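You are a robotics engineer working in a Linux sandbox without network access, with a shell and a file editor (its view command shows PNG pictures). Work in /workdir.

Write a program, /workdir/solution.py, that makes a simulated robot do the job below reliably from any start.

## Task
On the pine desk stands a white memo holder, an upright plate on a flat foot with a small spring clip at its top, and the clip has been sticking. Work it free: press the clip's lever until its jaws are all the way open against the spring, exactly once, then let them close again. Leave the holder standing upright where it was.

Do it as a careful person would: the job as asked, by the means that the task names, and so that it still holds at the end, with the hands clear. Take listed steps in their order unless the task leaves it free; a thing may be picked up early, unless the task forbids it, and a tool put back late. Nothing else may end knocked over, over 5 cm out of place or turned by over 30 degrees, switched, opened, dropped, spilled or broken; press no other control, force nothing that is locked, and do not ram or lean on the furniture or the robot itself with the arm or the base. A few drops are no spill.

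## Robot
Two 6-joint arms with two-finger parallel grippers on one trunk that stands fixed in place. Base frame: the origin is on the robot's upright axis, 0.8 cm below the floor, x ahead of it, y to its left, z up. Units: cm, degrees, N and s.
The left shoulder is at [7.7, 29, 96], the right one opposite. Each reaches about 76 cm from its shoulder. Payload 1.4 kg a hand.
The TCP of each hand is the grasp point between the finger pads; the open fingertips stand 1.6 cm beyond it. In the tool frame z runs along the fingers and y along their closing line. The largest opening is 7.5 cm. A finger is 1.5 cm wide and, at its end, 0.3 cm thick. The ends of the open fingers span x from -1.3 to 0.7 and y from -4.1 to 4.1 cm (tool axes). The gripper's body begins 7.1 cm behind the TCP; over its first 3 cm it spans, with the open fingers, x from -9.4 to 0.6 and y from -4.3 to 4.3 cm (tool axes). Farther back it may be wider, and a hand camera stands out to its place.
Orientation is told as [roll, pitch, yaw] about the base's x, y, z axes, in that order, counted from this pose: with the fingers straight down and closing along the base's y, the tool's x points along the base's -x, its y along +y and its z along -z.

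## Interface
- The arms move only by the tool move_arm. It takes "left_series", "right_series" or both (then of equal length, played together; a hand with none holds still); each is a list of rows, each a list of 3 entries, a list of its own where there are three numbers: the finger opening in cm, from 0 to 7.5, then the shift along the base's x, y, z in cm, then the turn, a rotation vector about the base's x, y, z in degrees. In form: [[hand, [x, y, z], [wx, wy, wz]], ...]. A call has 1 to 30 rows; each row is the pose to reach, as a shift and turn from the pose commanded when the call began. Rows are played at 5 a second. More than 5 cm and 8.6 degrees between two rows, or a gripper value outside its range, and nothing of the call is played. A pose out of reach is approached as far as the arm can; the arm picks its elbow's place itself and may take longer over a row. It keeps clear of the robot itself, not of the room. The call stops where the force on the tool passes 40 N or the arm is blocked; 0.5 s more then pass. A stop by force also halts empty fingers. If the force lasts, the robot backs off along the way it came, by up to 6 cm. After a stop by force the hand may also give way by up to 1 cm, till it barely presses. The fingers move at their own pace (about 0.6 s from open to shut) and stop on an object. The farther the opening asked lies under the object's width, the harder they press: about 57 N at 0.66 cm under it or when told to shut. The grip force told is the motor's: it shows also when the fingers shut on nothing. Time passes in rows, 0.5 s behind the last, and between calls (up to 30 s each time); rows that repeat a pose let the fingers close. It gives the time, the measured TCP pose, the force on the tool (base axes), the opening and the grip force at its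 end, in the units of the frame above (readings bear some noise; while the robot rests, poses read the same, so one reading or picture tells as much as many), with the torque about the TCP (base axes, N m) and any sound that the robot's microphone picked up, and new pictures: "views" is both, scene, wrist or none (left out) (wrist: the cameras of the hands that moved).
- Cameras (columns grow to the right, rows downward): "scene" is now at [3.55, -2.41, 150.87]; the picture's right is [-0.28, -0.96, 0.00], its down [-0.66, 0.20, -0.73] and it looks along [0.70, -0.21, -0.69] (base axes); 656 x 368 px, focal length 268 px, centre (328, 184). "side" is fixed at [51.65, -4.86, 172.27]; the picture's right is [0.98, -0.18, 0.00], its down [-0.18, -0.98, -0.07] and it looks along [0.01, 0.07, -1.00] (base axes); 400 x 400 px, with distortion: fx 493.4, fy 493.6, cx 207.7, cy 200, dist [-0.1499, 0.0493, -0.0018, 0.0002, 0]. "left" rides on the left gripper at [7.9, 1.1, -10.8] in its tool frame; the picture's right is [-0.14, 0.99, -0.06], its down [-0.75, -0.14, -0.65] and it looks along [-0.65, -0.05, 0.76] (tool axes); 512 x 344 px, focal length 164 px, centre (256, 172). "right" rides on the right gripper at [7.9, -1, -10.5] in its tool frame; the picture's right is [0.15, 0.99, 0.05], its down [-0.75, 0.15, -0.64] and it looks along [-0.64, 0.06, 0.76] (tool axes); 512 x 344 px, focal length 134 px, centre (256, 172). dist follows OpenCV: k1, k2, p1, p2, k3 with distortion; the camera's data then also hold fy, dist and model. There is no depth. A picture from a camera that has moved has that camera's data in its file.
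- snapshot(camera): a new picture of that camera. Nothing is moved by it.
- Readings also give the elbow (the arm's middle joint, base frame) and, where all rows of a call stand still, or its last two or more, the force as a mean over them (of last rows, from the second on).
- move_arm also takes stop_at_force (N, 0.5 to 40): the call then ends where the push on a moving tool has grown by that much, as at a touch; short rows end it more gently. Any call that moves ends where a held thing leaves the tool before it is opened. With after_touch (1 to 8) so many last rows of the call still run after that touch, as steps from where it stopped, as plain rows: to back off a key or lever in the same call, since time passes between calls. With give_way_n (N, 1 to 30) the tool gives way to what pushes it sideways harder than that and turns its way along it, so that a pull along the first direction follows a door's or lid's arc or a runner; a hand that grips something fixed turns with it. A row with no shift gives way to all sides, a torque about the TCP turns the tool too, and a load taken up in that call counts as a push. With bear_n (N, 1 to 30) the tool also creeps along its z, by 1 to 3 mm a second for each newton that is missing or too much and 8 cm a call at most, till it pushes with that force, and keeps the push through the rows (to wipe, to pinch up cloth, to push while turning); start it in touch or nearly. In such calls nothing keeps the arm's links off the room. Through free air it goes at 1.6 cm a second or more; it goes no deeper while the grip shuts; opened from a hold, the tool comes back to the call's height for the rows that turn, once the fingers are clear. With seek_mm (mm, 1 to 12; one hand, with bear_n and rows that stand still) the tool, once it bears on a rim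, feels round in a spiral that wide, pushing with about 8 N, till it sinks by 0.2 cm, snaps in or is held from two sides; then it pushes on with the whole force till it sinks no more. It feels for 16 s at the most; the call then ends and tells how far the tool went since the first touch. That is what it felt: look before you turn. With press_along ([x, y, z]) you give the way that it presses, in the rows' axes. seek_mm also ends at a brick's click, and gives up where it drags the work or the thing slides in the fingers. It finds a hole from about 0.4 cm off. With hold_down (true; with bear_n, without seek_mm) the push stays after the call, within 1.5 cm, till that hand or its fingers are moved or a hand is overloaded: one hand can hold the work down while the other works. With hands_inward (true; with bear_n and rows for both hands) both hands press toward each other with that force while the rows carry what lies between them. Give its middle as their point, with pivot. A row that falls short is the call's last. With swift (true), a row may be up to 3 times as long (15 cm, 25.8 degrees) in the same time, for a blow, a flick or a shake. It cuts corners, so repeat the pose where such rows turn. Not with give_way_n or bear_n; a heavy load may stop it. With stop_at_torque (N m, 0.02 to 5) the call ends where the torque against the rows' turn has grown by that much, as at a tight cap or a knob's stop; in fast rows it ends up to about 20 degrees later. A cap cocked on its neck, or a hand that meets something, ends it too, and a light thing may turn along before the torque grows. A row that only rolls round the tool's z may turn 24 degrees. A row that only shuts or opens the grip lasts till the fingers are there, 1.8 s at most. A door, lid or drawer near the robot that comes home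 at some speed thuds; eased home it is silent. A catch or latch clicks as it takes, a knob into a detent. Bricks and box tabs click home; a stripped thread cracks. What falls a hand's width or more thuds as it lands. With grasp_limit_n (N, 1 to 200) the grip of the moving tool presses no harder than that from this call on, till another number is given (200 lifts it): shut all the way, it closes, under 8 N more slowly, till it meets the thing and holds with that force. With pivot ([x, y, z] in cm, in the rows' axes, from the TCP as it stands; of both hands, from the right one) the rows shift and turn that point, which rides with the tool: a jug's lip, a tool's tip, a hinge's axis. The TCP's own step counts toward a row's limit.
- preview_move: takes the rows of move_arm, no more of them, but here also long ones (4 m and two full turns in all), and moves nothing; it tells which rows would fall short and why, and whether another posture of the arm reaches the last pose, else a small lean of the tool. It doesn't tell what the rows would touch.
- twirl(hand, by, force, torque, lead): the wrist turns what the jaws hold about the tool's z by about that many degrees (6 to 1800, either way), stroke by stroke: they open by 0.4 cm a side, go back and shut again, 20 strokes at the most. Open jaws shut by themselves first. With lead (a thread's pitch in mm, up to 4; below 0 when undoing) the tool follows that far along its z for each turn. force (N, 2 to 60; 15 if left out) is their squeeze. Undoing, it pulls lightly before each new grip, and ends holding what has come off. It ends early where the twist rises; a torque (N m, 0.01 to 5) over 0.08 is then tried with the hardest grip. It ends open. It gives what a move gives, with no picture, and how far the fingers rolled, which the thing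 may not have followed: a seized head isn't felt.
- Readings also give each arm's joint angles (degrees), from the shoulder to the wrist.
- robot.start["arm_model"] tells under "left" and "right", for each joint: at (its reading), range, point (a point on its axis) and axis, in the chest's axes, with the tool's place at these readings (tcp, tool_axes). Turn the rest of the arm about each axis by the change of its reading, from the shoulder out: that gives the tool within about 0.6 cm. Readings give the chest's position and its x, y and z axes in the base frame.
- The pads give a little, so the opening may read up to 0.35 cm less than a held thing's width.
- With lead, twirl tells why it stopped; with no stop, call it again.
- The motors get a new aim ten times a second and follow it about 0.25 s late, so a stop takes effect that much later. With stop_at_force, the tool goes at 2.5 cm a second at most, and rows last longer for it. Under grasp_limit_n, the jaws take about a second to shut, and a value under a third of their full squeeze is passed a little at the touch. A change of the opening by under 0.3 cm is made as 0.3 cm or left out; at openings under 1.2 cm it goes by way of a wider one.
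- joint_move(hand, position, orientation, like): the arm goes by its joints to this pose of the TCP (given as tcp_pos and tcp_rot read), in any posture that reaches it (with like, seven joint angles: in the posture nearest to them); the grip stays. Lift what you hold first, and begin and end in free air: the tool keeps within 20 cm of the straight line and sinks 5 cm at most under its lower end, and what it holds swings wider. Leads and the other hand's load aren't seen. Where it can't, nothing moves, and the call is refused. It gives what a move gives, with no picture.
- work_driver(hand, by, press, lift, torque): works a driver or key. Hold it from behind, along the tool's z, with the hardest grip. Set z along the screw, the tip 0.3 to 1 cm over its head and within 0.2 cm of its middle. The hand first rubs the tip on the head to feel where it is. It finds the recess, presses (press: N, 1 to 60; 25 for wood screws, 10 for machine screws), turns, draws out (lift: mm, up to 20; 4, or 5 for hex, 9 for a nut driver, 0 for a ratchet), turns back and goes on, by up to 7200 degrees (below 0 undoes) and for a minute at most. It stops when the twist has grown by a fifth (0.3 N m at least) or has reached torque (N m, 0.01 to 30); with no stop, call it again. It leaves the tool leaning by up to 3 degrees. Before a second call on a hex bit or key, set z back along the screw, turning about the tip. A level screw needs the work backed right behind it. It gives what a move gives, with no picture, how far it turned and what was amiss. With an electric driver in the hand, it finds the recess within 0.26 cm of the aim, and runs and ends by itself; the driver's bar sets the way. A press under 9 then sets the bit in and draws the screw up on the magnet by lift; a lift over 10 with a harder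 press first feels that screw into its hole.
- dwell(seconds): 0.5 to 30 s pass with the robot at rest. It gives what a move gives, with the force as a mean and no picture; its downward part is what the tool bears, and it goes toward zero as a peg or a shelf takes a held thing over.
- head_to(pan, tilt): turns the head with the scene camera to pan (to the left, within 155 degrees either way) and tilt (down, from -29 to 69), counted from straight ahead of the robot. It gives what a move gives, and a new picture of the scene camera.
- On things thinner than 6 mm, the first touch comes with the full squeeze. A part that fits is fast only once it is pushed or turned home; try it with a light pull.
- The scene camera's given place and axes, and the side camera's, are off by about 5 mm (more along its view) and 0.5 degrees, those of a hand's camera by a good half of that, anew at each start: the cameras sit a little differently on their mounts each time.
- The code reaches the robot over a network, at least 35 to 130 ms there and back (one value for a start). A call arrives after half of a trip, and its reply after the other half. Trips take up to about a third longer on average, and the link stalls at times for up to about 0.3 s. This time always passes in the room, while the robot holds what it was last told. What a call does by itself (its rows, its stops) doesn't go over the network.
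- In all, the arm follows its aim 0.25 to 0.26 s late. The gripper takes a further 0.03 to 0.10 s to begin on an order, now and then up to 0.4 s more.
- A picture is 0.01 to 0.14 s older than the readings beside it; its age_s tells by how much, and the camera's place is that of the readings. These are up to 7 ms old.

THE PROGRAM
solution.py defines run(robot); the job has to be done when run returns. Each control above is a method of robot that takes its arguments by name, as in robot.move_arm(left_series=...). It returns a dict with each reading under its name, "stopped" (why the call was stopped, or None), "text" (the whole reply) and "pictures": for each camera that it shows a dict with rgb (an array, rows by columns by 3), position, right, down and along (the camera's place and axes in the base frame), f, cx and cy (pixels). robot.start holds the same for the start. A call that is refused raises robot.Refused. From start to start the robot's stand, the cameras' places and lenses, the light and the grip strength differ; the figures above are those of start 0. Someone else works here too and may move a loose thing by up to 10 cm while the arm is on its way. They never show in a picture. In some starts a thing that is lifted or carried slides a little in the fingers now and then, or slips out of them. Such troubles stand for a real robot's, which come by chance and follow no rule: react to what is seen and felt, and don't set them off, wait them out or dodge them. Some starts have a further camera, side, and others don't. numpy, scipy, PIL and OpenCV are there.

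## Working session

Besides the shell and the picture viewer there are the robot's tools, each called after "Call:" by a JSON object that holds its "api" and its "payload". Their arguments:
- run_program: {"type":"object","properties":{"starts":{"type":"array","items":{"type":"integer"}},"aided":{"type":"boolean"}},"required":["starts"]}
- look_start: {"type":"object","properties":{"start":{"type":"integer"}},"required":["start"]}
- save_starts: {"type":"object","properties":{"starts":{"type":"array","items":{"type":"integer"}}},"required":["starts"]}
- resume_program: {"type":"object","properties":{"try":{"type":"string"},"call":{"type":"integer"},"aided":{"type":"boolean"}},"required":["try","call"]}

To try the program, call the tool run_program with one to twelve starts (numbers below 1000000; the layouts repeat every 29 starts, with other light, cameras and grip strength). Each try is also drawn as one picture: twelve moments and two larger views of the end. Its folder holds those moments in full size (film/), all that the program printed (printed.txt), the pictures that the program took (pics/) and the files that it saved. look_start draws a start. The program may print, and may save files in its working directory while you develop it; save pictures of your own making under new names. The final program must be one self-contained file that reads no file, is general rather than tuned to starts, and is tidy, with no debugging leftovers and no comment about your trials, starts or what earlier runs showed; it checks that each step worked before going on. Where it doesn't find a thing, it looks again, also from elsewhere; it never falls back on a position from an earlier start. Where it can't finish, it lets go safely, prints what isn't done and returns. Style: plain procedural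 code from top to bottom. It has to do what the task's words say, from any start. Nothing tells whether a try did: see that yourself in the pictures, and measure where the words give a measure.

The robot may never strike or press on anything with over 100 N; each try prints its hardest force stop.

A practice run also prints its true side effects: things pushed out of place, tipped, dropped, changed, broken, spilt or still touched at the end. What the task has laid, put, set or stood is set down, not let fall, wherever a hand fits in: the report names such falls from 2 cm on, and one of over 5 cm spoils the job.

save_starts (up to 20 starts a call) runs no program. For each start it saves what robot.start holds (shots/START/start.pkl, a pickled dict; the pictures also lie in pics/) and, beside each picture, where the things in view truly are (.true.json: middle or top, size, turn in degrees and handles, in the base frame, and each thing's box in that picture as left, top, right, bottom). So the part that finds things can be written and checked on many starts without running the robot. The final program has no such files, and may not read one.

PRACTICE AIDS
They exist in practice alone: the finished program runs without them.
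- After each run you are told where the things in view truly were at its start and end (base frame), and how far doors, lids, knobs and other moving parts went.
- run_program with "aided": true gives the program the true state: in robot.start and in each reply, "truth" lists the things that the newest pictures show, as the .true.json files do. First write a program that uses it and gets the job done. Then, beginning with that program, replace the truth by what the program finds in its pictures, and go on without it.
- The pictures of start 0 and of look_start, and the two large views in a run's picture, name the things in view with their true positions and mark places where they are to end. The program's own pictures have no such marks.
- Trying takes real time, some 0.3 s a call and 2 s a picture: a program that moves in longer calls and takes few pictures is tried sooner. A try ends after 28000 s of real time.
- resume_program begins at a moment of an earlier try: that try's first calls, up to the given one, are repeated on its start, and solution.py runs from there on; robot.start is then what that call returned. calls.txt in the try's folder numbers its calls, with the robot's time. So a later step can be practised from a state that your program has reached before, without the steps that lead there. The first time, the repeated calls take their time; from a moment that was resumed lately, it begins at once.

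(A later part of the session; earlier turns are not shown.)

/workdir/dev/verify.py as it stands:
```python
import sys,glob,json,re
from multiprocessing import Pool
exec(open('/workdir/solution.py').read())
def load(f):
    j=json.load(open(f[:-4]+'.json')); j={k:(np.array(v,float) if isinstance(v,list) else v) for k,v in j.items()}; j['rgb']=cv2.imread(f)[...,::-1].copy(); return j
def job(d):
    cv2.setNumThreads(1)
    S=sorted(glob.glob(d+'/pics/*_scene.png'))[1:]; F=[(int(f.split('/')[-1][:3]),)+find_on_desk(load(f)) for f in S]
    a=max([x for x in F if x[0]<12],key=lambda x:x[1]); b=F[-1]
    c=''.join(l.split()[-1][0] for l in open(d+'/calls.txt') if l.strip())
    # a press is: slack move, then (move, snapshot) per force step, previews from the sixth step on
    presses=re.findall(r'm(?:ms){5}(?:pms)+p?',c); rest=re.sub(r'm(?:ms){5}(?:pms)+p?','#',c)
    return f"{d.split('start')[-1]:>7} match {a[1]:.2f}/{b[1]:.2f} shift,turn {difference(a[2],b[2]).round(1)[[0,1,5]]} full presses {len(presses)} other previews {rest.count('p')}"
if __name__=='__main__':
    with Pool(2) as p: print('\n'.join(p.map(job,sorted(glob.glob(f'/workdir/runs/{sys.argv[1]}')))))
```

View /workdir/pics/ends.png

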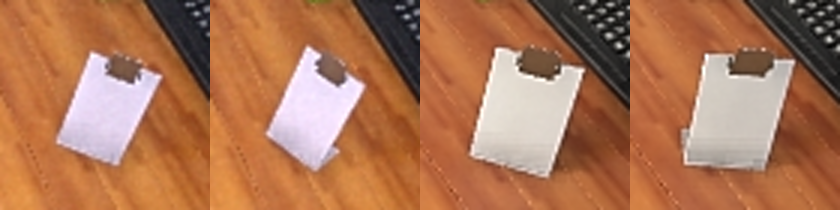

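Call:
{"api": "run_program", "payload": {"starts": [667099,696215,725389,754517,783923,812043,841278,870345,899400,928091]}}

```text
start 667099: the program ran to its end; ended at 215 s after 139 calls; force stops 0; side effects: none; picture: runs/031_start667099/film.png
truly, at the start (base frame, cm): memo holder jaw middle [69.2, 2.3, 87.9], turned to -0.0 degrees (shut 0.0, open 25.0); blue phone stand back rest middle [58.0, -28.0, 79.6], turned to 27.0 degrees (shut 10.0, open 84.0)
truly, at the end (base frame, cm): memo holder jaw middle [68.7, 2.4, 87.9], turned to -0.0 degrees (shut 0.0, open 25.0); blue phone stand back rest middle [58.0, -28.0, 79.6], turned to 27.0 degrees (shut 10.0, open 84.0); mouse middle [50.5, -40.6, 77.0], turned -114.0 degrees; mouse left button middle [53.6, -40.8, 77.9], slid to -0.0 (shut 0.0, open 0.2); mouse pad middle [49.8, -39.9, 75.1], turned -139.0 degrees; mouse right button middle [52.7, -42.8, 77.9], slid to -0.0 (shut 0.0, open 0.2); blue phone stand middle [58.0, -28.0, 75.5], turned -103.0 degrees; address book middle [35.6, -50.9, 75.5], turned -134.0 degrees; answering machine page key middle [64.3, -36.6, 78.4], slid to -0.0 (shut 0.0, open 0.2); cordless phone middle [69.7, -40.5, 83.9], turned -149.0 degrees; pine desk right first drawer middle [38.5, -35.2, 63.8], slid to 0.0 (shut 0.0, open 40.0); keyboard number pad three key middle [69.7, -25.5, 76.9], slid to -0.0 (shut 0.0, open 0.3); answering machine middle [68.4, -38.3, 77.9], turned -149.0 degrees; keyboard number pad six key middle [71.0, -26.9, 76.9], slid to -0.0 (shut 0.0, open 0.3); keyboard number pad two key middle [71.1, -24.3, 76.9], slid to -0.0 (shut 0.0, open 0.3); puzzle pad middle [66.1, -50.9, 83.3], turned -154.0 degrees
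truly, parts that move: memo holder jaw turns from 0 (shut) to 25 (open) degrees: -0 at the start, -0 to 25 on the way, -0 at the end; blue phone stand back rest turns from 10 (shut) to 84 (open) degrees: 27 at the start, 27 to 27 on the way, 27 at the end; pine desk right first drawer slides from 0 (shut) to 400 (open) mm: 0 at the start, 0 to 0 on the way, 0 at the end; keyboard number pad three key slides from 0 (shut) to 3 (open) mm: -0 at the start, -0 to -0 on the way, -0 at the end; keyboard number pad six key slides from 0 (shut) to 3 (open) mm: -0 at the start, -0 to -0 on the way, -0 at the end; keyboard number pad two key slides from 0 (shut) to 3 (open) mm: -0 at the start, -0 to -0 on the way, -0 at the end; keyboard number pad zero key slides from 0 (shut) to 3 (open) mm: -0 at the start, -0 to -0 on the way, -0 at the end; keyboard left key slides from 0 (shut) to 3 (open) mm: -0 at the start, -0 to -0 on the way, -0 at the end
Trouble: the left hand does not see the holder where it should be
Done.

start 696215: the program ran to its end; ended at 154 s after 106 calls; force stops 0; side effects: none; picture: runs/031_start696215/film.png
truly, at the start (base frame, cm): memo holder jaw middle [69.2, 2.3, 87.9], turned to -0.0 degrees (shut 0.0, open 25.0); blue phone stand back rest middle [58.0, -28.0, 79.6], turned to 27.0 degrees (shut 10.0, open 84.0); blue phone stand middle [58.0, -28.0, 75.5], turned -103.0 degrees; mouse middle [50.5, -40.6, 77.0], turned -114.0 degrees; mouse pad middle [49.8, -39.9, 75.1], turned -139.0 degrees; mouse left button middle [53.6, -40.8, 77.9], slid to -0.0 (shut 0.0, open 0.2); pine desk right first drawer middle [38.5, -35.2, 63.8], slid to 0.0 (shut 0.0, open 40.0); mouse right button middle [52.7, -42.8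, 77.9], slid to -0.0 (shut 0.0, open 0.2); memo holder middle [70.0, 2.3, 81.3], turned -91.0 degrees
truly, at the end (base frame, cm): memo holder jaw middle [69.7, 3.4, 87.9], turned to -0.0 degrees (shut 0.0, open 25.0); blue phone stand back rest middle [58.0, -28.0, 79.6], turned to 27.0 degrees (shut 10.0, open 84.0); mouse middle [50.5, -40.6, 77.0], turned -114.0 degrees; mouse left button middle [53.6, -40.8, 77.9], slid to -0.0 (shut 0.0, open 0.2); mouse pad middle [49.8, -39.9, 75.1], turned -139.0 degrees; mouse right button middle [52.7, -42.8, 77.9], slid to -0.0 (shut 0.0, open 0.2); blue phone stand middle [58.0, -28.0, 75.5], turned -103.0 degrees; address book middle [35.6, -50.9, 75.5], turned -134.0 degrees; answering machine page key middle [64.3, -36.6, 78.4], slid to -0.0 (shut 0.0, open 0.2); answering machine erase key middle [66.5, -35.2, 78.4], slid to -0.0 (shut 0.0, open 0.2); cordless phone middle [69.7, -40.5, 83.9], turned -149.0 degrees; pine desk right first drawer middle [38.5, -35.2, 63.8], slid to 0.0 (shut 0.0, open 40.0); answering machine play key middle [68.8, -33.9, 78.4], slid to -0.0 (shut 0.0, open 0.2); keyboard number pad three key middle [69.7, -25.5, 76.9], slid to -0.0 (shut 0.0, open 0.3); answering machine middle [68.4, -38.3, 77.9], turned -149.0 degrees; keyboard number pad six key middle [71.0, -26.9, 76.9], slid to -0.0 (shut 0.0, open 0.3)
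truly, parts that move: memo holder jaw turns from 0 (shut) to 25 (open) degrees: -0 at the start, -0 to 25 on the way, -0 at the end; blue phone stand back rest turns from 10 (shut) to 84 (open) degrees: 27 at the start, 27 to 27 on the way, 27 at the end; mouse left button slides from 0 (shut) to 2 (open) mm: -0 at the start, -0 to -0 on the way, -0 at the end; pine desk right first drawer slides from 0 (shut) to 400 (open) mm: 0 at the start, 0 to 0 on the way, 0 at the end; mouse right button slides from 0 (shut) to 2 (open) mm: -0 at the start, -0 to -0 on the way, -0 at the end; answering machine page key slides from 0 (shut) to 2 (open) mm: -0 at the start, -0 to -0 on the way, -0 at the end; answering machine erase key slides from 0 (shut) to 2 (open) mm: -0 at the start, -0 to -0 on the way, -0 at the end; answering machine play key slides from 0 (shut) to 2 (open) mm: -0 at the start, -0 to -0 on the way, -0 at the end
Done.

start 725389: the program ran to its end; ended at 172 s after 104 calls; force stops 0; side effects: none; picture: runs/031_start725389/film.png
truly, at the start (base frame, cm): memo holder jaw middle [69.2, 2.3, 87.9], turned to -0.0 degrees (shut 0.0, open 25.0); blue phone stand back rest middle [58.0, -28.0, 79.6], turned to 27.0 degrees (shut 10.0, open 84.0); blue phone stand middle [58.0, -28.0, 75.5], turned -103.0 degrees; mouse middle [50.5, -40.6, 77.0], turned -114.0 degrees; mouse pad middle [49.8, -39.9, 75.1], turned -139.0 degrees; mouse left button middle [53.6, -40.8, 77.9], slid to -0.0 (shut 0.0, open 0.2); pine desk right first drawer middle [38.5, -35.2, 63.8], slid to 0.0 (shut 0.0, open 40.0); mouse right button middle [52.7, -42.8, 77.9], slid to -0.0 (shut 0.0, open 0.2); address book middle [35.6, -50.9,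 75.5], turned -134.0 degrees
truly, at the end (base frame, cm): memo holder jaw middle [69.0, 2.9, 87.9], turned to -0.0 degrees (shut 0.0, open 25.0); blue phone stand back rest middle [58.0, -28.0, 79.6], turned to 27.0 degrees (shut 10.0, open 84.0); mouse middle [50.5, -40.6, 77.0], turned -114.0 degrees; mouse left button middle [53.6, -40.8, 77.9], slid to -0.0 (shut 0.0, open 0.2); mouse pad middle [49.8, -39.9, 75.1], turned -139.0 degrees; mouse right button middle [52.7, -42.8, 77.9], slid to -0.0 (shut 0.0, open 0.2); blue phone stand middle [58.0, -28.0, 75.5], turned -103.0 degrees; address book middle [35.6, -50.9, 75.5], turned -134.0 degrees; answering machine page key middle [64.3, -36.6, 78.4], slid to -0.0 (shut 0.0, open 0.2); answering machine erase key middle [66.5, -35.2, 78.4], slid to -0.0 (shut 0.0, open 0.2); cordless phone middle [69.7, -40.5, 83.9], turned -149.0 degrees; pine desk right first drawer middle [38.5, -35.2, 63.8], slid to 0.0 (shut 0.0, open 40.0); answering machine play key middle [68.8, -33.9, 78.4], slid to -0.0 (shut 0.0, open 0.2); keyboard number pad three key middle [69.7, -25.5, 76.9], slid to -0.0 (shut 0.0, open 0.3); answering machine middle [68.4, -38.3, 77.9], turned -149.0 degrees; keyboard number pad six key middle [71.0, -26.9, 76.9], slid to -0.0 (shut 0.0, open 0.3)
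truly, parts that move: memo holder jaw turns from 0 (shut) to 25 (open) degrees: -0 at the start, -0 to 25 on the way, -0 at the end; blue phone stand back rest turns from 10 (shut) to 84 (open) degrees: 27 at the start, 27 to 27 on the way, 27 at the end; mouse left button slides from 0 (shut) to 2 (open) mm: -0 at the start, -0 to -0 on the way, -0 at the end; pine desk right first drawer slides from 0 (shut) to 400 (open) mm: 0 at the start, 0 to 0 on the way, 0 at the end; mouse right button slides from 0 (shut) to 2 (open) mm: -0 at the start, -0 to -0 on the way, -0 at the end; answering machine page key slides from 0 (shut) to 2 (open) mm: -0 at the start, -0 to -0 on the way, -0 at the end; answering machine erase key slides from 0 (shut) to 2 (open) mm: -0 at the start, -0 to -0 on the way, -0 at the end; answering machine play key slides from 0 (shut) to 2 (open) mm: -0 at the start, -0 to -0 on the way, -0 at the end
Trouble: a move was stopped: stopped in row 7 (right hand): the arm was blocked (hand on something outside); the commanded pose is now the measured one
Trouble: a move was stopped: stopped in row 27 (right hand): the arm was blocked; the commanded pose is now the measured one
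Done.

start 754517: the program ran to its end; ended at 160 s after 106 calls; force stops 0; side effects: none; picture: runs/031_start754517/film.png
truly, at the start (base frame, cm): memo holder jaw middle [71.8, 6.9, 89.4], turned to -0.0 degrees (shut 0.0, open 25.0)
truly, at the end (base frame, cm): memo holder jaw middle [71.5, 6.6, 89.4], turned to -0.0 degrees (shut 0.0, open 25.0); mouse middle [54.8, -34.9, 76.9], turned -131.0 degrees; mouse right button middle [56.2, -37.6, 77.8], slid to -0.0 (shut 0.0, open 0.2); mouse pad middle [54.3, -33.9, 75.0], turned -156.0 degrees; mouse left button middle [57.6, -35.9, 77.8], slid to -0.0 (shut 0.0, open 0.2); blue phone stand back rest middle [63.9, -22.3, 79.4], turned to 27.0 degrees (shut 10.0, open 84.0); address book middle [44.1, -48.5, 75.3], turned -128.0 degrees; blue phone stand middle [64.0, -22.3, 75.4], turned -156.0 degrees; answering machine page key middle [71.0, -31.1, 78.3], slid to -0.0 (shut 0.0, open 0.2); memo pad middle [53.9, -55.9, 77.4], turned -139.0 degrees; postcard box middle [53.9, -55.5, 75.9], turned -129.0 degrees; answering machine erase key middle [73.1, -29.5, 78.3], slid to -0.0 (shut 0.0, open 0.2); cordless phone middle [76.8, -34.4, 83.8], turned -143.0 degrees; answering machine play key middle [75.1, -27.9, 78.3], slid to -0.0 (shut 0.0, open 0.2); puzzle pad middle [74.4, -45.1, 83.6], turned -148.0 degrees; ballpoint pen middle [63.1, -58.0, 82.0], turned -133.0 degrees
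truly, parts that move: memo holder jaw turns from 0 (shut) to 25 (open) degrees: -0 at the start, -0 to 25 on the way, -0 at the end; mouse right button slides from 0 (shut) to 2 (open) mm: -0 at the start, -0 to -0 on the way, -0 at the end; mouse left button slides from 0 (shut) to 2 (open) mm: -0 at the start, -0 to -0 on the way, -0 at the end; blue phone stand back rest turns from 10 (shut) to 84 (open) degrees: 27 at the start, 27 to 27 on the way, 27 at the end; pine desk right first drawer slides from 0 (shut) to 400 (open) mm: 0 at the start, 0 to 0 on the way, 0 at the end; answering machine page key slides from 0 (shut) to 2 (open) mm: -0 at the start, -0 to -0 on the way, -0 at the end; answering machine erase key slides from 0 (shut) to 2 (open) mm: -0 at the start, -0 to -0 on the way, -0 at the end; answering machine play key slides from 0 (shut) to 2 (open) mm: -0 at the start, -0 to -0 on the way, -0 at the end
Done.

start 783923: the program ran to its end; ended at 119 s after 80 calls; force stops 0; side effects: none; picture: runs/031_start783923/film.png
truly, at the start (base frame, cm): memo holder jaw middle [71.8, 6.9, 89.4], turned to -0.0 degrees (shut 0.0, open 25.0)
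truly, at the end (base frame, cm): memo holder jaw middle [71.5, 6.4, 89.4], turned to -0.0 degrees (shut 0.0, open 25.0); mouse middle [54.8, -34.9, 76.9], turned -131.0 degrees; mouse right button middle [56.2, -37.5, 77.8], slid to -0.0 (shut 0.0, open 0.2); mouse pad middle [54.3, -33.9, 75.0], turned -156.0 degrees; mouse left button middle [57.6, -35.9, 77.8], slid to -0.0 (shut 0.0, open 0.2); blue phone stand back rest middle [63.9, -22.3, 79.4], turned to 27.0 degrees (shut 10.0, open 84.0); address book middle [44.1, -48.5, 75.3], turned -128.0 degrees; blue phone stand middle [64.0, -22.3, 75.4], turned -156.0 degrees; pine desk right first drawer middle [45.2, -32.5, 63.7], slid to 0.0 (shut 0.0, open 40.0); answering machine page key middle [71.0, -31.0, 78.3], slid to -0.0 (shut 0.0, open 0.2); memo pad middle [53.9, -55.8, 77.4], turned -139.0 degrees; cordless phone end key middle [75.3, -34.2, 85.6], slid to -0.0 (shut 0.0, open 0.1); postcard box middle [53.9, -55.5, 75.9], turned -129.0 degrees; answering machine erase key middle [73.1, -29.5, 78.3], slid to -0.0 (shut 0.0, open 0.2); cordless phone call key middle [77.0, -32.8, 85.6], slid to -0.0 (shut 0.0, open 0.1); cordless phone middle [76.8, -34.4, 83.8], turned -143.0 degrees
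truly, parts that move: memo holder jaw turns from 0 (shut) to 25 (open) degrees: -0 at the start, -0 to 25 on the way, -0 at the end; blue phone stand back rest turns from 10 (shut) to 84 (open) degrees: 27 at the start, 27 to 27 on the way, 27 at the end; pine desk right first drawer slides from 0 (shut) to 400 (open) mm: 0 at the start, 0 to 0 on the way, 0 at the end; answering machine page key slides from 0 (shut) to 2 (open) mm: -0 at the start, -0 to -0 on the way, -0 at the end; cordless phone end key slides from 0 (shut) to 1 (open) mm: -0 at the start, -0 to -0 on the way, -0 at the end; answering machine erase key slides from 0 (shut) to 2 (open) mm: -0 at the start, -0 to -0 on the way, -0 at the end; cordless phone call key slides from 0 (shut) to 1 (open) mm: -0 at the start, -0 to -0 on the way, -0 at the end; answering machine play key slides from 0 (shut) to 2 (open) mm: -0 at the start, -0 to -0 on the way, -0 at the end
Done.

start 812043: the program ran to its end; ended at 129 s after 86 calls; force stops 0; side effects: none; picture: runs/031_start812043/film.png
truly, at the start (base frame, cm): memo holder jaw middle [75.2, -1.6, 87.7], turned to -0.0 degrees (shut 0.0, open 25.0); mouse middle [53.7, -42.4, 76.7], turned -105.0 degrees; mouse pad middle [52.9, -41.7, 74.8], turned -130.0 degrees; mouse left button middle [56.7, -42.0, 77.7], slid to -0.0 (shut 0.0, open 0.2); mouse right button middle [56.2, -44.2, 77.7], slid to -0.0 (shut 0.0, open 0.2); blue phone stand back rest middle [66.2, -31.3, 79.4], turned to 27.0 degrees (shut 10.0, open 84.0)
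truly, at the end (base frame, cm): memo holder jaw middle [74.6, -1.8, 87.7], turned to -0.0 degrees (shut 0.0, open 25.0); mouse middle [53.7, -42.4, 76.7], turned -105.0 degrees; mouse left button middle [56.7, -42.0, 77.7], slid to -0.0 (shut 0.0, open 0.2); mouse pad middle [52.9, -41.7, 74.8], turned -130.0 degrees; mouse right button middle [56.2, -44.2, 77.7], slid to -0.0 (shut 0.0, open 0.2); blue phone stand back rest middle [66.2, -31.3, 79.4], turned to 27.0 degrees (shut 10.0, open 84.0); blue phone stand middle [66.2, -31.3, 75.3], turned -154.0 degrees; address book middle [42.8, -55.0, 75.2], turned -132.0 degrees; pine desk right first drawer middle [45.2, -39.2, 63.6], slid to 0.0 (shut 0.0, open 40.0); answering machine page key middle [71.0, -39.9, 78.1], slid to -0.0 (shut 0.0, open 0.2); answering machine erase key middle [73.2, -38.5, 78.1], slid to -0.0 (shut 0.0, open 0.2); answering machine play key middle [75.4, -37.0, 78.1], slid to -0.0 (shut 0.0, open 0.2); keyboard number pad three key middle [76.1, -28.6, 76.6], slid to -0.0 (shut 0.0, open 0.3); cordless phone middle [76.6, -43.7, 83.6], turned -147.0 degrees
truly, parts that move: memo holder jaw turns from 0 (shut) to 25 (open) degrees: -0 at the start, -0 to 25 on the way, -0 at the end; mouse left button slides from 0 (shut) to 2 (open) mm: -0 at the start, -0 to -0 on the way, -0 at the end; mouse right button slides from 0 (shut) to 2 (open) mm: -0 at the start, -0 to -0 on the way, -0 at the end; blue phone stand back rest turns from 10 (shut) to 84 (open) degrees: 27 at the start, 27 to 27 on the way, 27 at the end; pine desk right first drawer slides from 0 (shut) to 400 (open) mm: 0 at the start, 0 to 0 on the way, 0 at the end; answering machine page key slides from 0 (shut)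 to 2 (open) mm: -0 at the start, -0 to -0 on the way, -0 at the end; answering machine erase key slides from 0 (shut) to 2 (open) mm: -0 at the start, -0 to -0 on the way, -0 at the end; answering machine play key slides from 0 (shut) to 2 (open) mm: -0 at the start, -0 to -0 on the way, -0 at the end
Done.

start 841278: the program ran to its end; ended at 156 s after 103 calls; force stops 0; side effects: none; picture: runs/031_start841278/film.png
truly, at the start (base frame, cm): memo holder jaw middle [63.1, -2.8, 88.5], turned to -0.0 degrees (shut 0.0, open 25.0); blue phone stand back rest middle [54.2, -30.6, 79.4], turned to 27.0 degrees (shut 10.0, open 84.0); mouse middle [41.4, -43.9, 76.8], turned -154.0 degrees; blue phone stand middle [54.2, -30.7, 75.4], turned -174.0 degrees; mouse pad middle [41.4, -42.9, 74.9], turned -179.0 degrees; memo holder middle [64.0, -2.9, 81.6], turned -99.0 degrees; pine desk right first drawer middle [33.8, -38.8, 63.7], slid to 0.0 (shut 0.0, open 40.0); answering machine page key middle [59.6, -40.5, 78.2], slid to -0.0 (shut 0.0, open 0.2); keyboard number pad three key middle [65.2, -29.5, 76.7], slid to -0.0 (shut 0.0, open 0.3); address book middle [30.8, -54.5, 75.3], turned -135.0 degrees; answering machine erase key middle [61.9, -39.2, 78.2], slid to -0.0 (shut 0.0, open 0.2)
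truly, at the end (base frame, cm): memo holder jaw middle [62.8, -2.9, 88.5], turned to -0.0 degrees (shut 0.0, open 25.0); blue phone stand back rest middle [54.2, -30.6, 79.4], turned to 27.0 degrees (shut 10.0, open 84.0); mouse middle [41.4, -43.9, 76.8], turned -154.0 degrees; blue phone stand middle [54.2, -30.7, 75.4], turned -174.0 degrees; mouse pad middle [41.4, -42.9, 74.9], turned -179.0 degrees; answering machine page key middle [59.6, -40.5, 78.2], slid to -0.0 (shut 0.0, open 0.2); answering machine erase key middle [61.9, -39.2, 78.2], slid to -0.0 (shut 0.0, open 0.2); answering machine play key middle [64.1, -37.9, 78.2], slid to -0.0 (shut 0.0, open 0.2); keyboard number pad three key middle [65.2, -29.5, 76.7], slid to -0.0 (shut 0.0, open 0.3); cordless phone middle [65.0, -44.6, 83.7], turned -150.0 degrees; keyboard number pad two key middle [66.6, -28.3, 76.7], slid to -0.0 (shut 0.0, open 0.3); keyboard number pad six key middle [66.4, -31.0, 76.7], slid to -0.0 (shut 0.0, open 0.3); keyboard number pad zero key middle [66.9, -25.6, 76.7], slid to -0.0 (shut 0.0, open 0.3); keyboard number pad five key middle [67.9, -29.8, 76.7], slid to -0.0 (shut 0.0, open 0.3); keyboard number pad one key middle [68.1, -27.1, 76.7], slid to -0.0 (shut 0.0, open 0.3); keyboard number pad nine key middle [67.6, -32.4, 76.7], slid to -0.0 (shut 0.0, open 0.3)
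truly, parts that move: memo holder jaw turns from 0 (shut) to 25 (open) degrees: -0 at the start, -0 to 25 on the way, -0 at the end; blue phone stand back rest turns from 10 (shut) to 84 (open) degrees: 27 at the start, 27 to 27 on the way, 27 at the end; pine desk right first drawer slides from 0 (shut) to 400 (open) mm: 0 at the start, 0 to 0 on the way, 0 at the end; answering machine page key slides from 0 (shut) to 2 (open) mm: -0 at the start, -0 to -0 on the way, -0 at the end; keyboard number pad three key slides from 0 (shut) to 3 (open) mm: -0 at the start, -0 to -0 on the way, -0 at the end; answering machine erase key slides from 0 (shut) to 2 (open) mm: -0 at the start, -0 to -0 on the way, -0 at the end; answering machine play key slides from 0 (shut) to 2 (open) mm: -0 at the start, -0 to -0 on the way, -0 at the end; keyboard number pad two key slides from 0 (shut) to 3 (open) mm: -0 at the start, -0 to -0 on the way, -0 at the end
Trouble: the right hand does not see the holder where it should be
Done.

start 870345: the program ran to its end; ended at 229 s after 142 calls; force stops 0; side effects: none; picture: runs/031_start870345/film.png
truly, at the start (base frame, cm): memo holder jaw middle [72.9, -4.4, 89.8], turned to -0.0 degrees (shut 0.0, open 25.0); mouse middle [50.6, -44.3, 78.0], turned -113.0 degrees; mouse pad middle [49.9, -43.5, 76.1], turned -138.0 degrees; mouse left button middle [53.6, -44.4, 79.0], slid to -0.0 (shut 0.0, open 0.2); blue phone stand back rest middle [63.1, -32.7, 80.9], turned to 27.0 degrees (shut 10.0, open 84.0); mouse right button middle [52.8, -46.4, 79.0], slid to -0.0 (shut 0.0, open 0.2); pine desk right first drawer middle [42.0, -39.9, 64.9], slid to 0.0 (shut 0.0, open 40.0)
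truly, at the end (base frame, cm): memo holder jaw middle [73.0, -3.9, 89.8], turned to -0.0 degrees (shut 0.0, open 25.0); mouse middle [50.6, -44.3, 78.0], turned -113.0 degrees; mouse left button middle [53.6, -44.4, 79.0], slid to -0.0 (shut 0.0, open 0.2); mouse pad middle [49.9, -43.5, 76.1], turned -138.0 degrees; blue phone stand back rest middle [63.1, -32.7, 80.9], turned to 27.0 degrees (shut 10.0, open 84.0); mouse right button middle [52.8, -46.4, 79.0], slid to -0.0 (shut 0.0, open 0.2); blue phone stand middle [63.1, -32.7, 76.6], turned -141.0 degrees; address book middle [39.2, -55.7, 76.5], turned -134.0 degrees; pine desk right first drawer middle [42.0, -39.9, 64.9], slid to 0.0 (shut 0.0, open 40.0); answering machine page key middle [67.8, -41.3, 79.4], slid to -0.0 (shut 0.0, open 0.2); cordless phone end key middle [71.7, -44.9, 86.7], slid to -0.0 (shut 0.0, open 0.1); answering machine erase key middle [70.1, -40.0, 79.4], slid to -0.0 (shut 0.0, open 0.2); cordless phone three key middle [71.5, -45.0, 84.7], slid to -0.0 (shut 0.0, open 0.1); cordless phone call key middle [73.6, -43.7, 86.7], slid to -0.0 (shut 0.0, open 0.1); cordless phone six key middle [71.5, -45.0, 83.4], slid to -0.0 (shut 0.0, open 0.1); cordless phone two key middle [72.7, -44.3, 84.7], slid to -0.0 (shut 0.0, open 0.1)
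truly, parts that move: memo holder jaw turns from 0 (shut) to 25 (open) degrees: -0 at the start, -0 to 25 on the way, -0 at the end; mouse left button slides from 0 (shut) to 2 (open) mm: -0 at the start, -0 to -0 on the way, -0 at the end; blue phone stand back rest turns from 10 (shut) to 84 (open) degrees: 27 at the start, 27 to 27 on the way, 27 at the end; mouse right button slides from 0 (shut) to 2 (open) mm: -0 at the start, -0 to -0 on the way, -0 at the end; pine desk right first drawer slides from 0 (shut) to 400 (open) mm: 0 at the start, 0 to 0 on the way, 0 at the end; answering machine page key slides from 0 (shut) to 2 (open) mm: -0 at the start, -0 to -0 on the way, -0 at the end; answering machine erase key slides from 0 (shut) to 2 (open) mm: -0 at the start, -0 to -0 on the way, -0 at the end; answering machine play key slides from 0 (shut) to 2 (open) mm: -0 at the start, -0 to -0 on the way, -0 at the end
Trouble: the fingers did not get to the plate's edge
Done.

start 899400: the program ran to its end; ended at 126 s after 78 calls; force stops 0; side effects: none; picture: runs/031_start899400/film.png
truly, at the start (base frame, cm): memo holder jaw middle [68.6, 13.8, 88.6], turned to -0.0 degrees (shut 0.0, open 25.0); mouse middle [51.9, -28.1, 76.6], turned -92.0 degrees; mouse pad middle [51.0, -27.6, 74.7], turned -117.0 degrees; blue phone stand back rest middle [63.1, -16.5, 79.5], turned to 27.0 degrees (shut 10.0, open 84.0); pine desk right first drawer middle [43.5, -27.9, 63.4], slid to 0.0 (shut 0.0, open 40.0); blue phone stand middle [63.2, -16.5, 75.2], turned -137.0 degrees
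truly, at the end (base frame, cm): memo holder jaw middle [68.9, 14.8, 88.6], turned to -0.0 degrees (shut 0.0, open 25.0); mouse middle [51.9, -28.1, 76.6], turned -92.0 degrees; mouse left button middle [54.8, -27.1, 77.6], slid to -0.0 (shut 0.0, open 0.2); mouse right button middle [54.7, -29.3, 77.6], slid to -0.0 (shut 0.0, open 0.2); mouse pad middle [51.0, -27.6, 74.7], turned -117.0 degrees; address book middle [43.3, -43.9, 75.1], turned -124.0 degrees; blue phone stand back rest middle [63.1, -16.5, 79.5], turned to 27.0 degrees (shut 10.0, open 84.0); memo pad middle [53.6, -50.7, 77.1], turned -135.0 degrees; blue phone stand middle [63.2, -16.5, 75.2], turned -137.0 degrees; postcard box middle [53.6, -50.3, 75.6], turned -125.0 degrees; answering machine page key middle [69.1, -24.8, 78.0], slid to -0.0 (shut 0.0, open 0.2); answering machine erase key middle [71.1, -23.1, 78.0], slid to -0.0 (shut 0.0, open 0.2); memo holder middle [68.7, 15.7, 81.5], turned 15.0 degrees; ballpoint pen middle [62.9, -52.2, 81.7], turned -129.0 degrees; ballpoint pen middle [61.9, -53.4, 81.7], turned -129.0 degrees; cordless phone middle [75.2, -27.8, 83.5], turned -139.0 degrees
truly, parts that move: memo holder jaw turns from 0 (shut) to 25 (open) degrees: -0 at the start, -0 to 25 on the way, -0 at the end; blue phone stand back rest turns from 10 (shut) to 84 (open) degrees: 27 at the start, 27 to 27 on the way, 27 at the end; pine desk right first drawer slides from 0 (shut) to 400 (open) mm: 0 at the start, 0 to 0 on the way, 0 at the end; answering machine page key slides from 0 (shut) to 2 (open) mm: -0 at the start, -0 to -0 on the way, -0 at the end; answering machine erase key slides from 0 (shut) to 2 (open) mm: -0 at the start, -0 to -0 on the way, -0 at the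 end; mouse left button slides from 0 (shut) to 2 (open) mm: -0 at the start, -0 to -0 on the way, -0 at the end; keyboard right key slides from 0 (shut) to 3 (open) mm: -0 at the start, -0 to -0 on the way, -0 at the end; keyboard down key slides from 0 (shut) to 3 (open) mm: -0 at the start, -0 to -0 on the way, -0 at the end
Done.

start 928091: the program ran to its end; ended at 132 s after 82 calls; force stops 0; side effects: none; picture: runs/031_start928091/film.png
truly, at the start (base frame, cm): memo holder jaw middle [70.0, 10.4, 87.2], turned to -0.0 degrees (shut 0.0, open 25.0); memo holder middle [69.7, 11.3, 80.6], turned 20.0 degrees; blue phone stand back rest middle [63.0, -20.1, 78.7], turned to 27.0 degrees (shut 10.0, open 84.0)
truly, at the end (base frame, cm): memo holder jaw middle [70.2, 10.4, 87.2], turned to -0.0 degrees (shut 0.0, open 25.0); mouse middle [56.6, -34.8, 76.2], turned -119.0 degrees; mouse pad middle [56.1, -34.0, 74.3], turned -144.0 degrees; mouse right button middle [58.5, -37.1, 77.1], slid to -0.0 (shut 0.0, open 0.2); mouse left button middle [59.6, -35.2, 77.1], slid to -0.0 (shut 0.0, open 0.2); blue phone stand back rest middle [63.0, -20.1, 78.7], turned to 27.0 degrees (shut 10.0, open 84.0); address book middle [44.7, -46.9, 74.7], turned -124.0 degrees; blue phone stand middle [63.0, -20.1, 74.7], turned -94.0 degrees; pine desk right first drawer middle [44.9, -30.9, 63.0], slid to 0.0 (shut 0.0, open 40.0); answering machine page key middle [70.6, -27.9, 77.6], slid to -0.0 (shut 0.0, open 0.2); memo pad middle [54.9, -53.7, 76.9], turned -135.0 degrees; postcard box middle [55.0, -53.3, 75.2], turned -125.0 degrees; answering machine erase key middle [72.5, -26.2, 77.6], slid to -0.0 (shut 0.0, open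 0.2); cordless phone middle [76.6, -30.9, 83.1], turned -139.0 degrees; memo holder middle [69.9, 11.2, 80.6], turned 19.0 degrees; answering machine play key middle [74.5, -24.5, 77.6], slid to -0.0 (shut 0.0, open 0.2)
truly, parts that move: memo holder jaw turns from 0 (shut) to 25 (open) degrees: -0 at the start, -0 to 25 on the way, -0 at the end; blue phone stand back rest turns from 10 (shut) to 84 (open) degrees: 27 at the start, 27 to 27 on the way, 27 at the end; mouse right button slides from 0 (shut) to 2 (open) mm: -0 at the start, -0 to -0 on the way, -0 at the end; mouse left button slides from 0 (shut) to 2 (open) mm: -0 at the start, -0 to -0 on the way, -0 at the end; pine desk right first drawer slides from 0 (shut) to 400 (open) mm: 0 at the start, 0 to 0 on the way, 0 at the end; answering machine page key slides from 0 (shut) to 2 (open) mm: -0 at the start, -0 to -0 on the way, -0 at the end; answering machine erase key slides from 0 (shut) to 2 (open) mm: -0 at the start, -0 to -0 on the way, -0 at the end; answering machine play key slides from 0 (shut) to 2 (open) mm: -0 at the start, -0 to -0 on the way, -0 at the end
Done.
```

```bash
cd /workdir/dev && python verify.py '031_*'
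```

```text
 667099 match 0.94/0.94 shift,turn [-0.6  0.2  8.7] full presses 1 other previews 0
 696215 match 0.94/0.95 shift,turn [  0.5   0.7 -18.4] full presses 1 other previews 0
 725389 match 0.95/0.97 shift,turn [ -0.2   0.4 -15.3] full presses 1 other previews 0
 754517 match 0.95/0.95 shift,turn [-0.3 -0.  14.4] full presses 1 other previews 0
 783923 match 0.97/0.97 shift,turn [-0.5 -0.2 15.9] full presses 1 other previews 0
 812043 match 0.97/0.97 shift,turn [-0.7 -0.1  7.6] full presses 1 other previews 0
 841278 match 0.96/0.96 shift,turn [-0.3 -0.1 -0.4] full presses 1 other previews 0
 870345 match 0.98/0.98 shift,turn [0.1 0.6 0.3] full presses 1 other previews 0
 899400 match 0.97/0.97 shift,turn [0.3 0.9 1.5] full presses 1 other previews 0
 928091 match 0.94/0.93 shift,turn [ 0.2 -0.1 -1.6] full presses 1 other previews 0
```

```bash
cd /workdir; ls runs | tail -15; ls runs/031_start725389; cat runs/031_start725389/printed.txt; cat runs/031_start725389/calls.txt | cut -c1-220
```

```text
030_start523204
030_start552495
030_start581848
030_start610968
030_start640144
031_start667099
031_start696215
031_start725389
031_start754517
031_start783923
031_start812043
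031_start841278
031_start870345
031_start899400
031_start928091
calls.txt
film
film.png
pics
printed.txt
solution.py
Trouble: a move was stopped: stopped in row 7 (right hand): the arm was blocked (hand on something outside); the commanded pose is now the measured one
Trouble: a move was stopped: stopped in row 27 (right hand): the arm was blocked; the commanded pose is now the measured one
Done.
1 2.6 s move_arm
2 2.7 s snapshot
3 6.3 s move_arm
4 6.5 s snapshot
5 8.3 s move_arm
6 8.4 s snapshot
7 12.4 s move_arm
8 14.2 s move_arm
9 14.4 s snapshot
10 16.2 s move_arm
11 16.4 s snapshot
12 17.0 s snapshot
13 20.7 s move_arm
14 20.8 s snapshot
15 25.1 s move_arm
16 26.5 s move_arm
17 28.3 s move_arm
18 28.5 s snapshot
19 32.5 s move_arm
20 39.0 s move_arm
21 42.1 s move_arm
22 42.2 s snapshot
23 45.7 s move_arm
24 45.8 s snapshot
25 47.7 s move_arm
26 47.8 s snapshot
27 52.2 s move_arm
28 54.0 s move_arm
29 54.2 s snapshot
30 56.2 s move_arm
31 56.4 s snapshot
32 57.0 s snapshot
33 60.8 s move_arm
34 60.9 s snapshot
35 64.3 s move_arm
36 65.7 s move_arm
37 67.2 s move_arm
38 67.3 s snapshot
39 69.6 s move_arm
40 71.2 s move_arm
41 73.0 s move_arm
42 73.2 s snapshot
43 75.6 s move_arm
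44 77.3 s move_arm
45 78.7 s move_arm
46 78.9 s snapshot
47 81.3 s move_arm
48 81.5 s snapshot
49 84.3 s move_arm
50 84.5 s snapshot
51 86.3 s move_arm
52 86.4 s snapshot
53 91.8 s move_arm
54 93.6 s move_arm
55 93.7 s snapshot
56 95.6 s move_arm
57 95.7 s snapshot
58 98.1 s move_arm
59 99.6 s move_arm
60 99.7 s snapshot
61 102.9 s move_arm
62 103.0 s snapshot
63 105.4 s move_arm
64 107.1 s move_arm
65 108.5 s move_arm
66 108.7 s snapshot
67 110.9 s move_arm
68 111.0 s snapshot
69 112.5 s move_arm
70 114.3 s move_arm
71 114.5 s snapshot
72 117.3 s move_arm
73 117.5 s snapshot
74 120.3 s move_arm
75 120.4 s snapshot
76 123.2 s move_arm
77 123.4 s snapshot
78 126.6 s move_arm
79 126.7 s snapshot
80 127.5 s preview_move
81 130.1 s move_arm
82 130.2 s snapshot
83 130.6 s preview_move
84 133.2 s move_arm
85 133.3 s snapshot
86 133.6 s preview_move
87 136.3 s move_arm
88 136.4 s snapshot
89 143.3 s move_arm
90 145.7 s move_arm
91 145.8 s snapshot
92 147.9 s move_arm
93 149.4 s move_arm
94 154.4 s move_arm
95 154.5 s snapshot
96 156.9 s move_arm
97 157.0 s snapshot
98 159.3 s move_arm
99 160.8 s move_arm
100 162.4 s move_arm
101 164.1 s move_arm
102 170.1 s move_arm
103 171.4 s move_arm
104 171.5 s snapshot
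```

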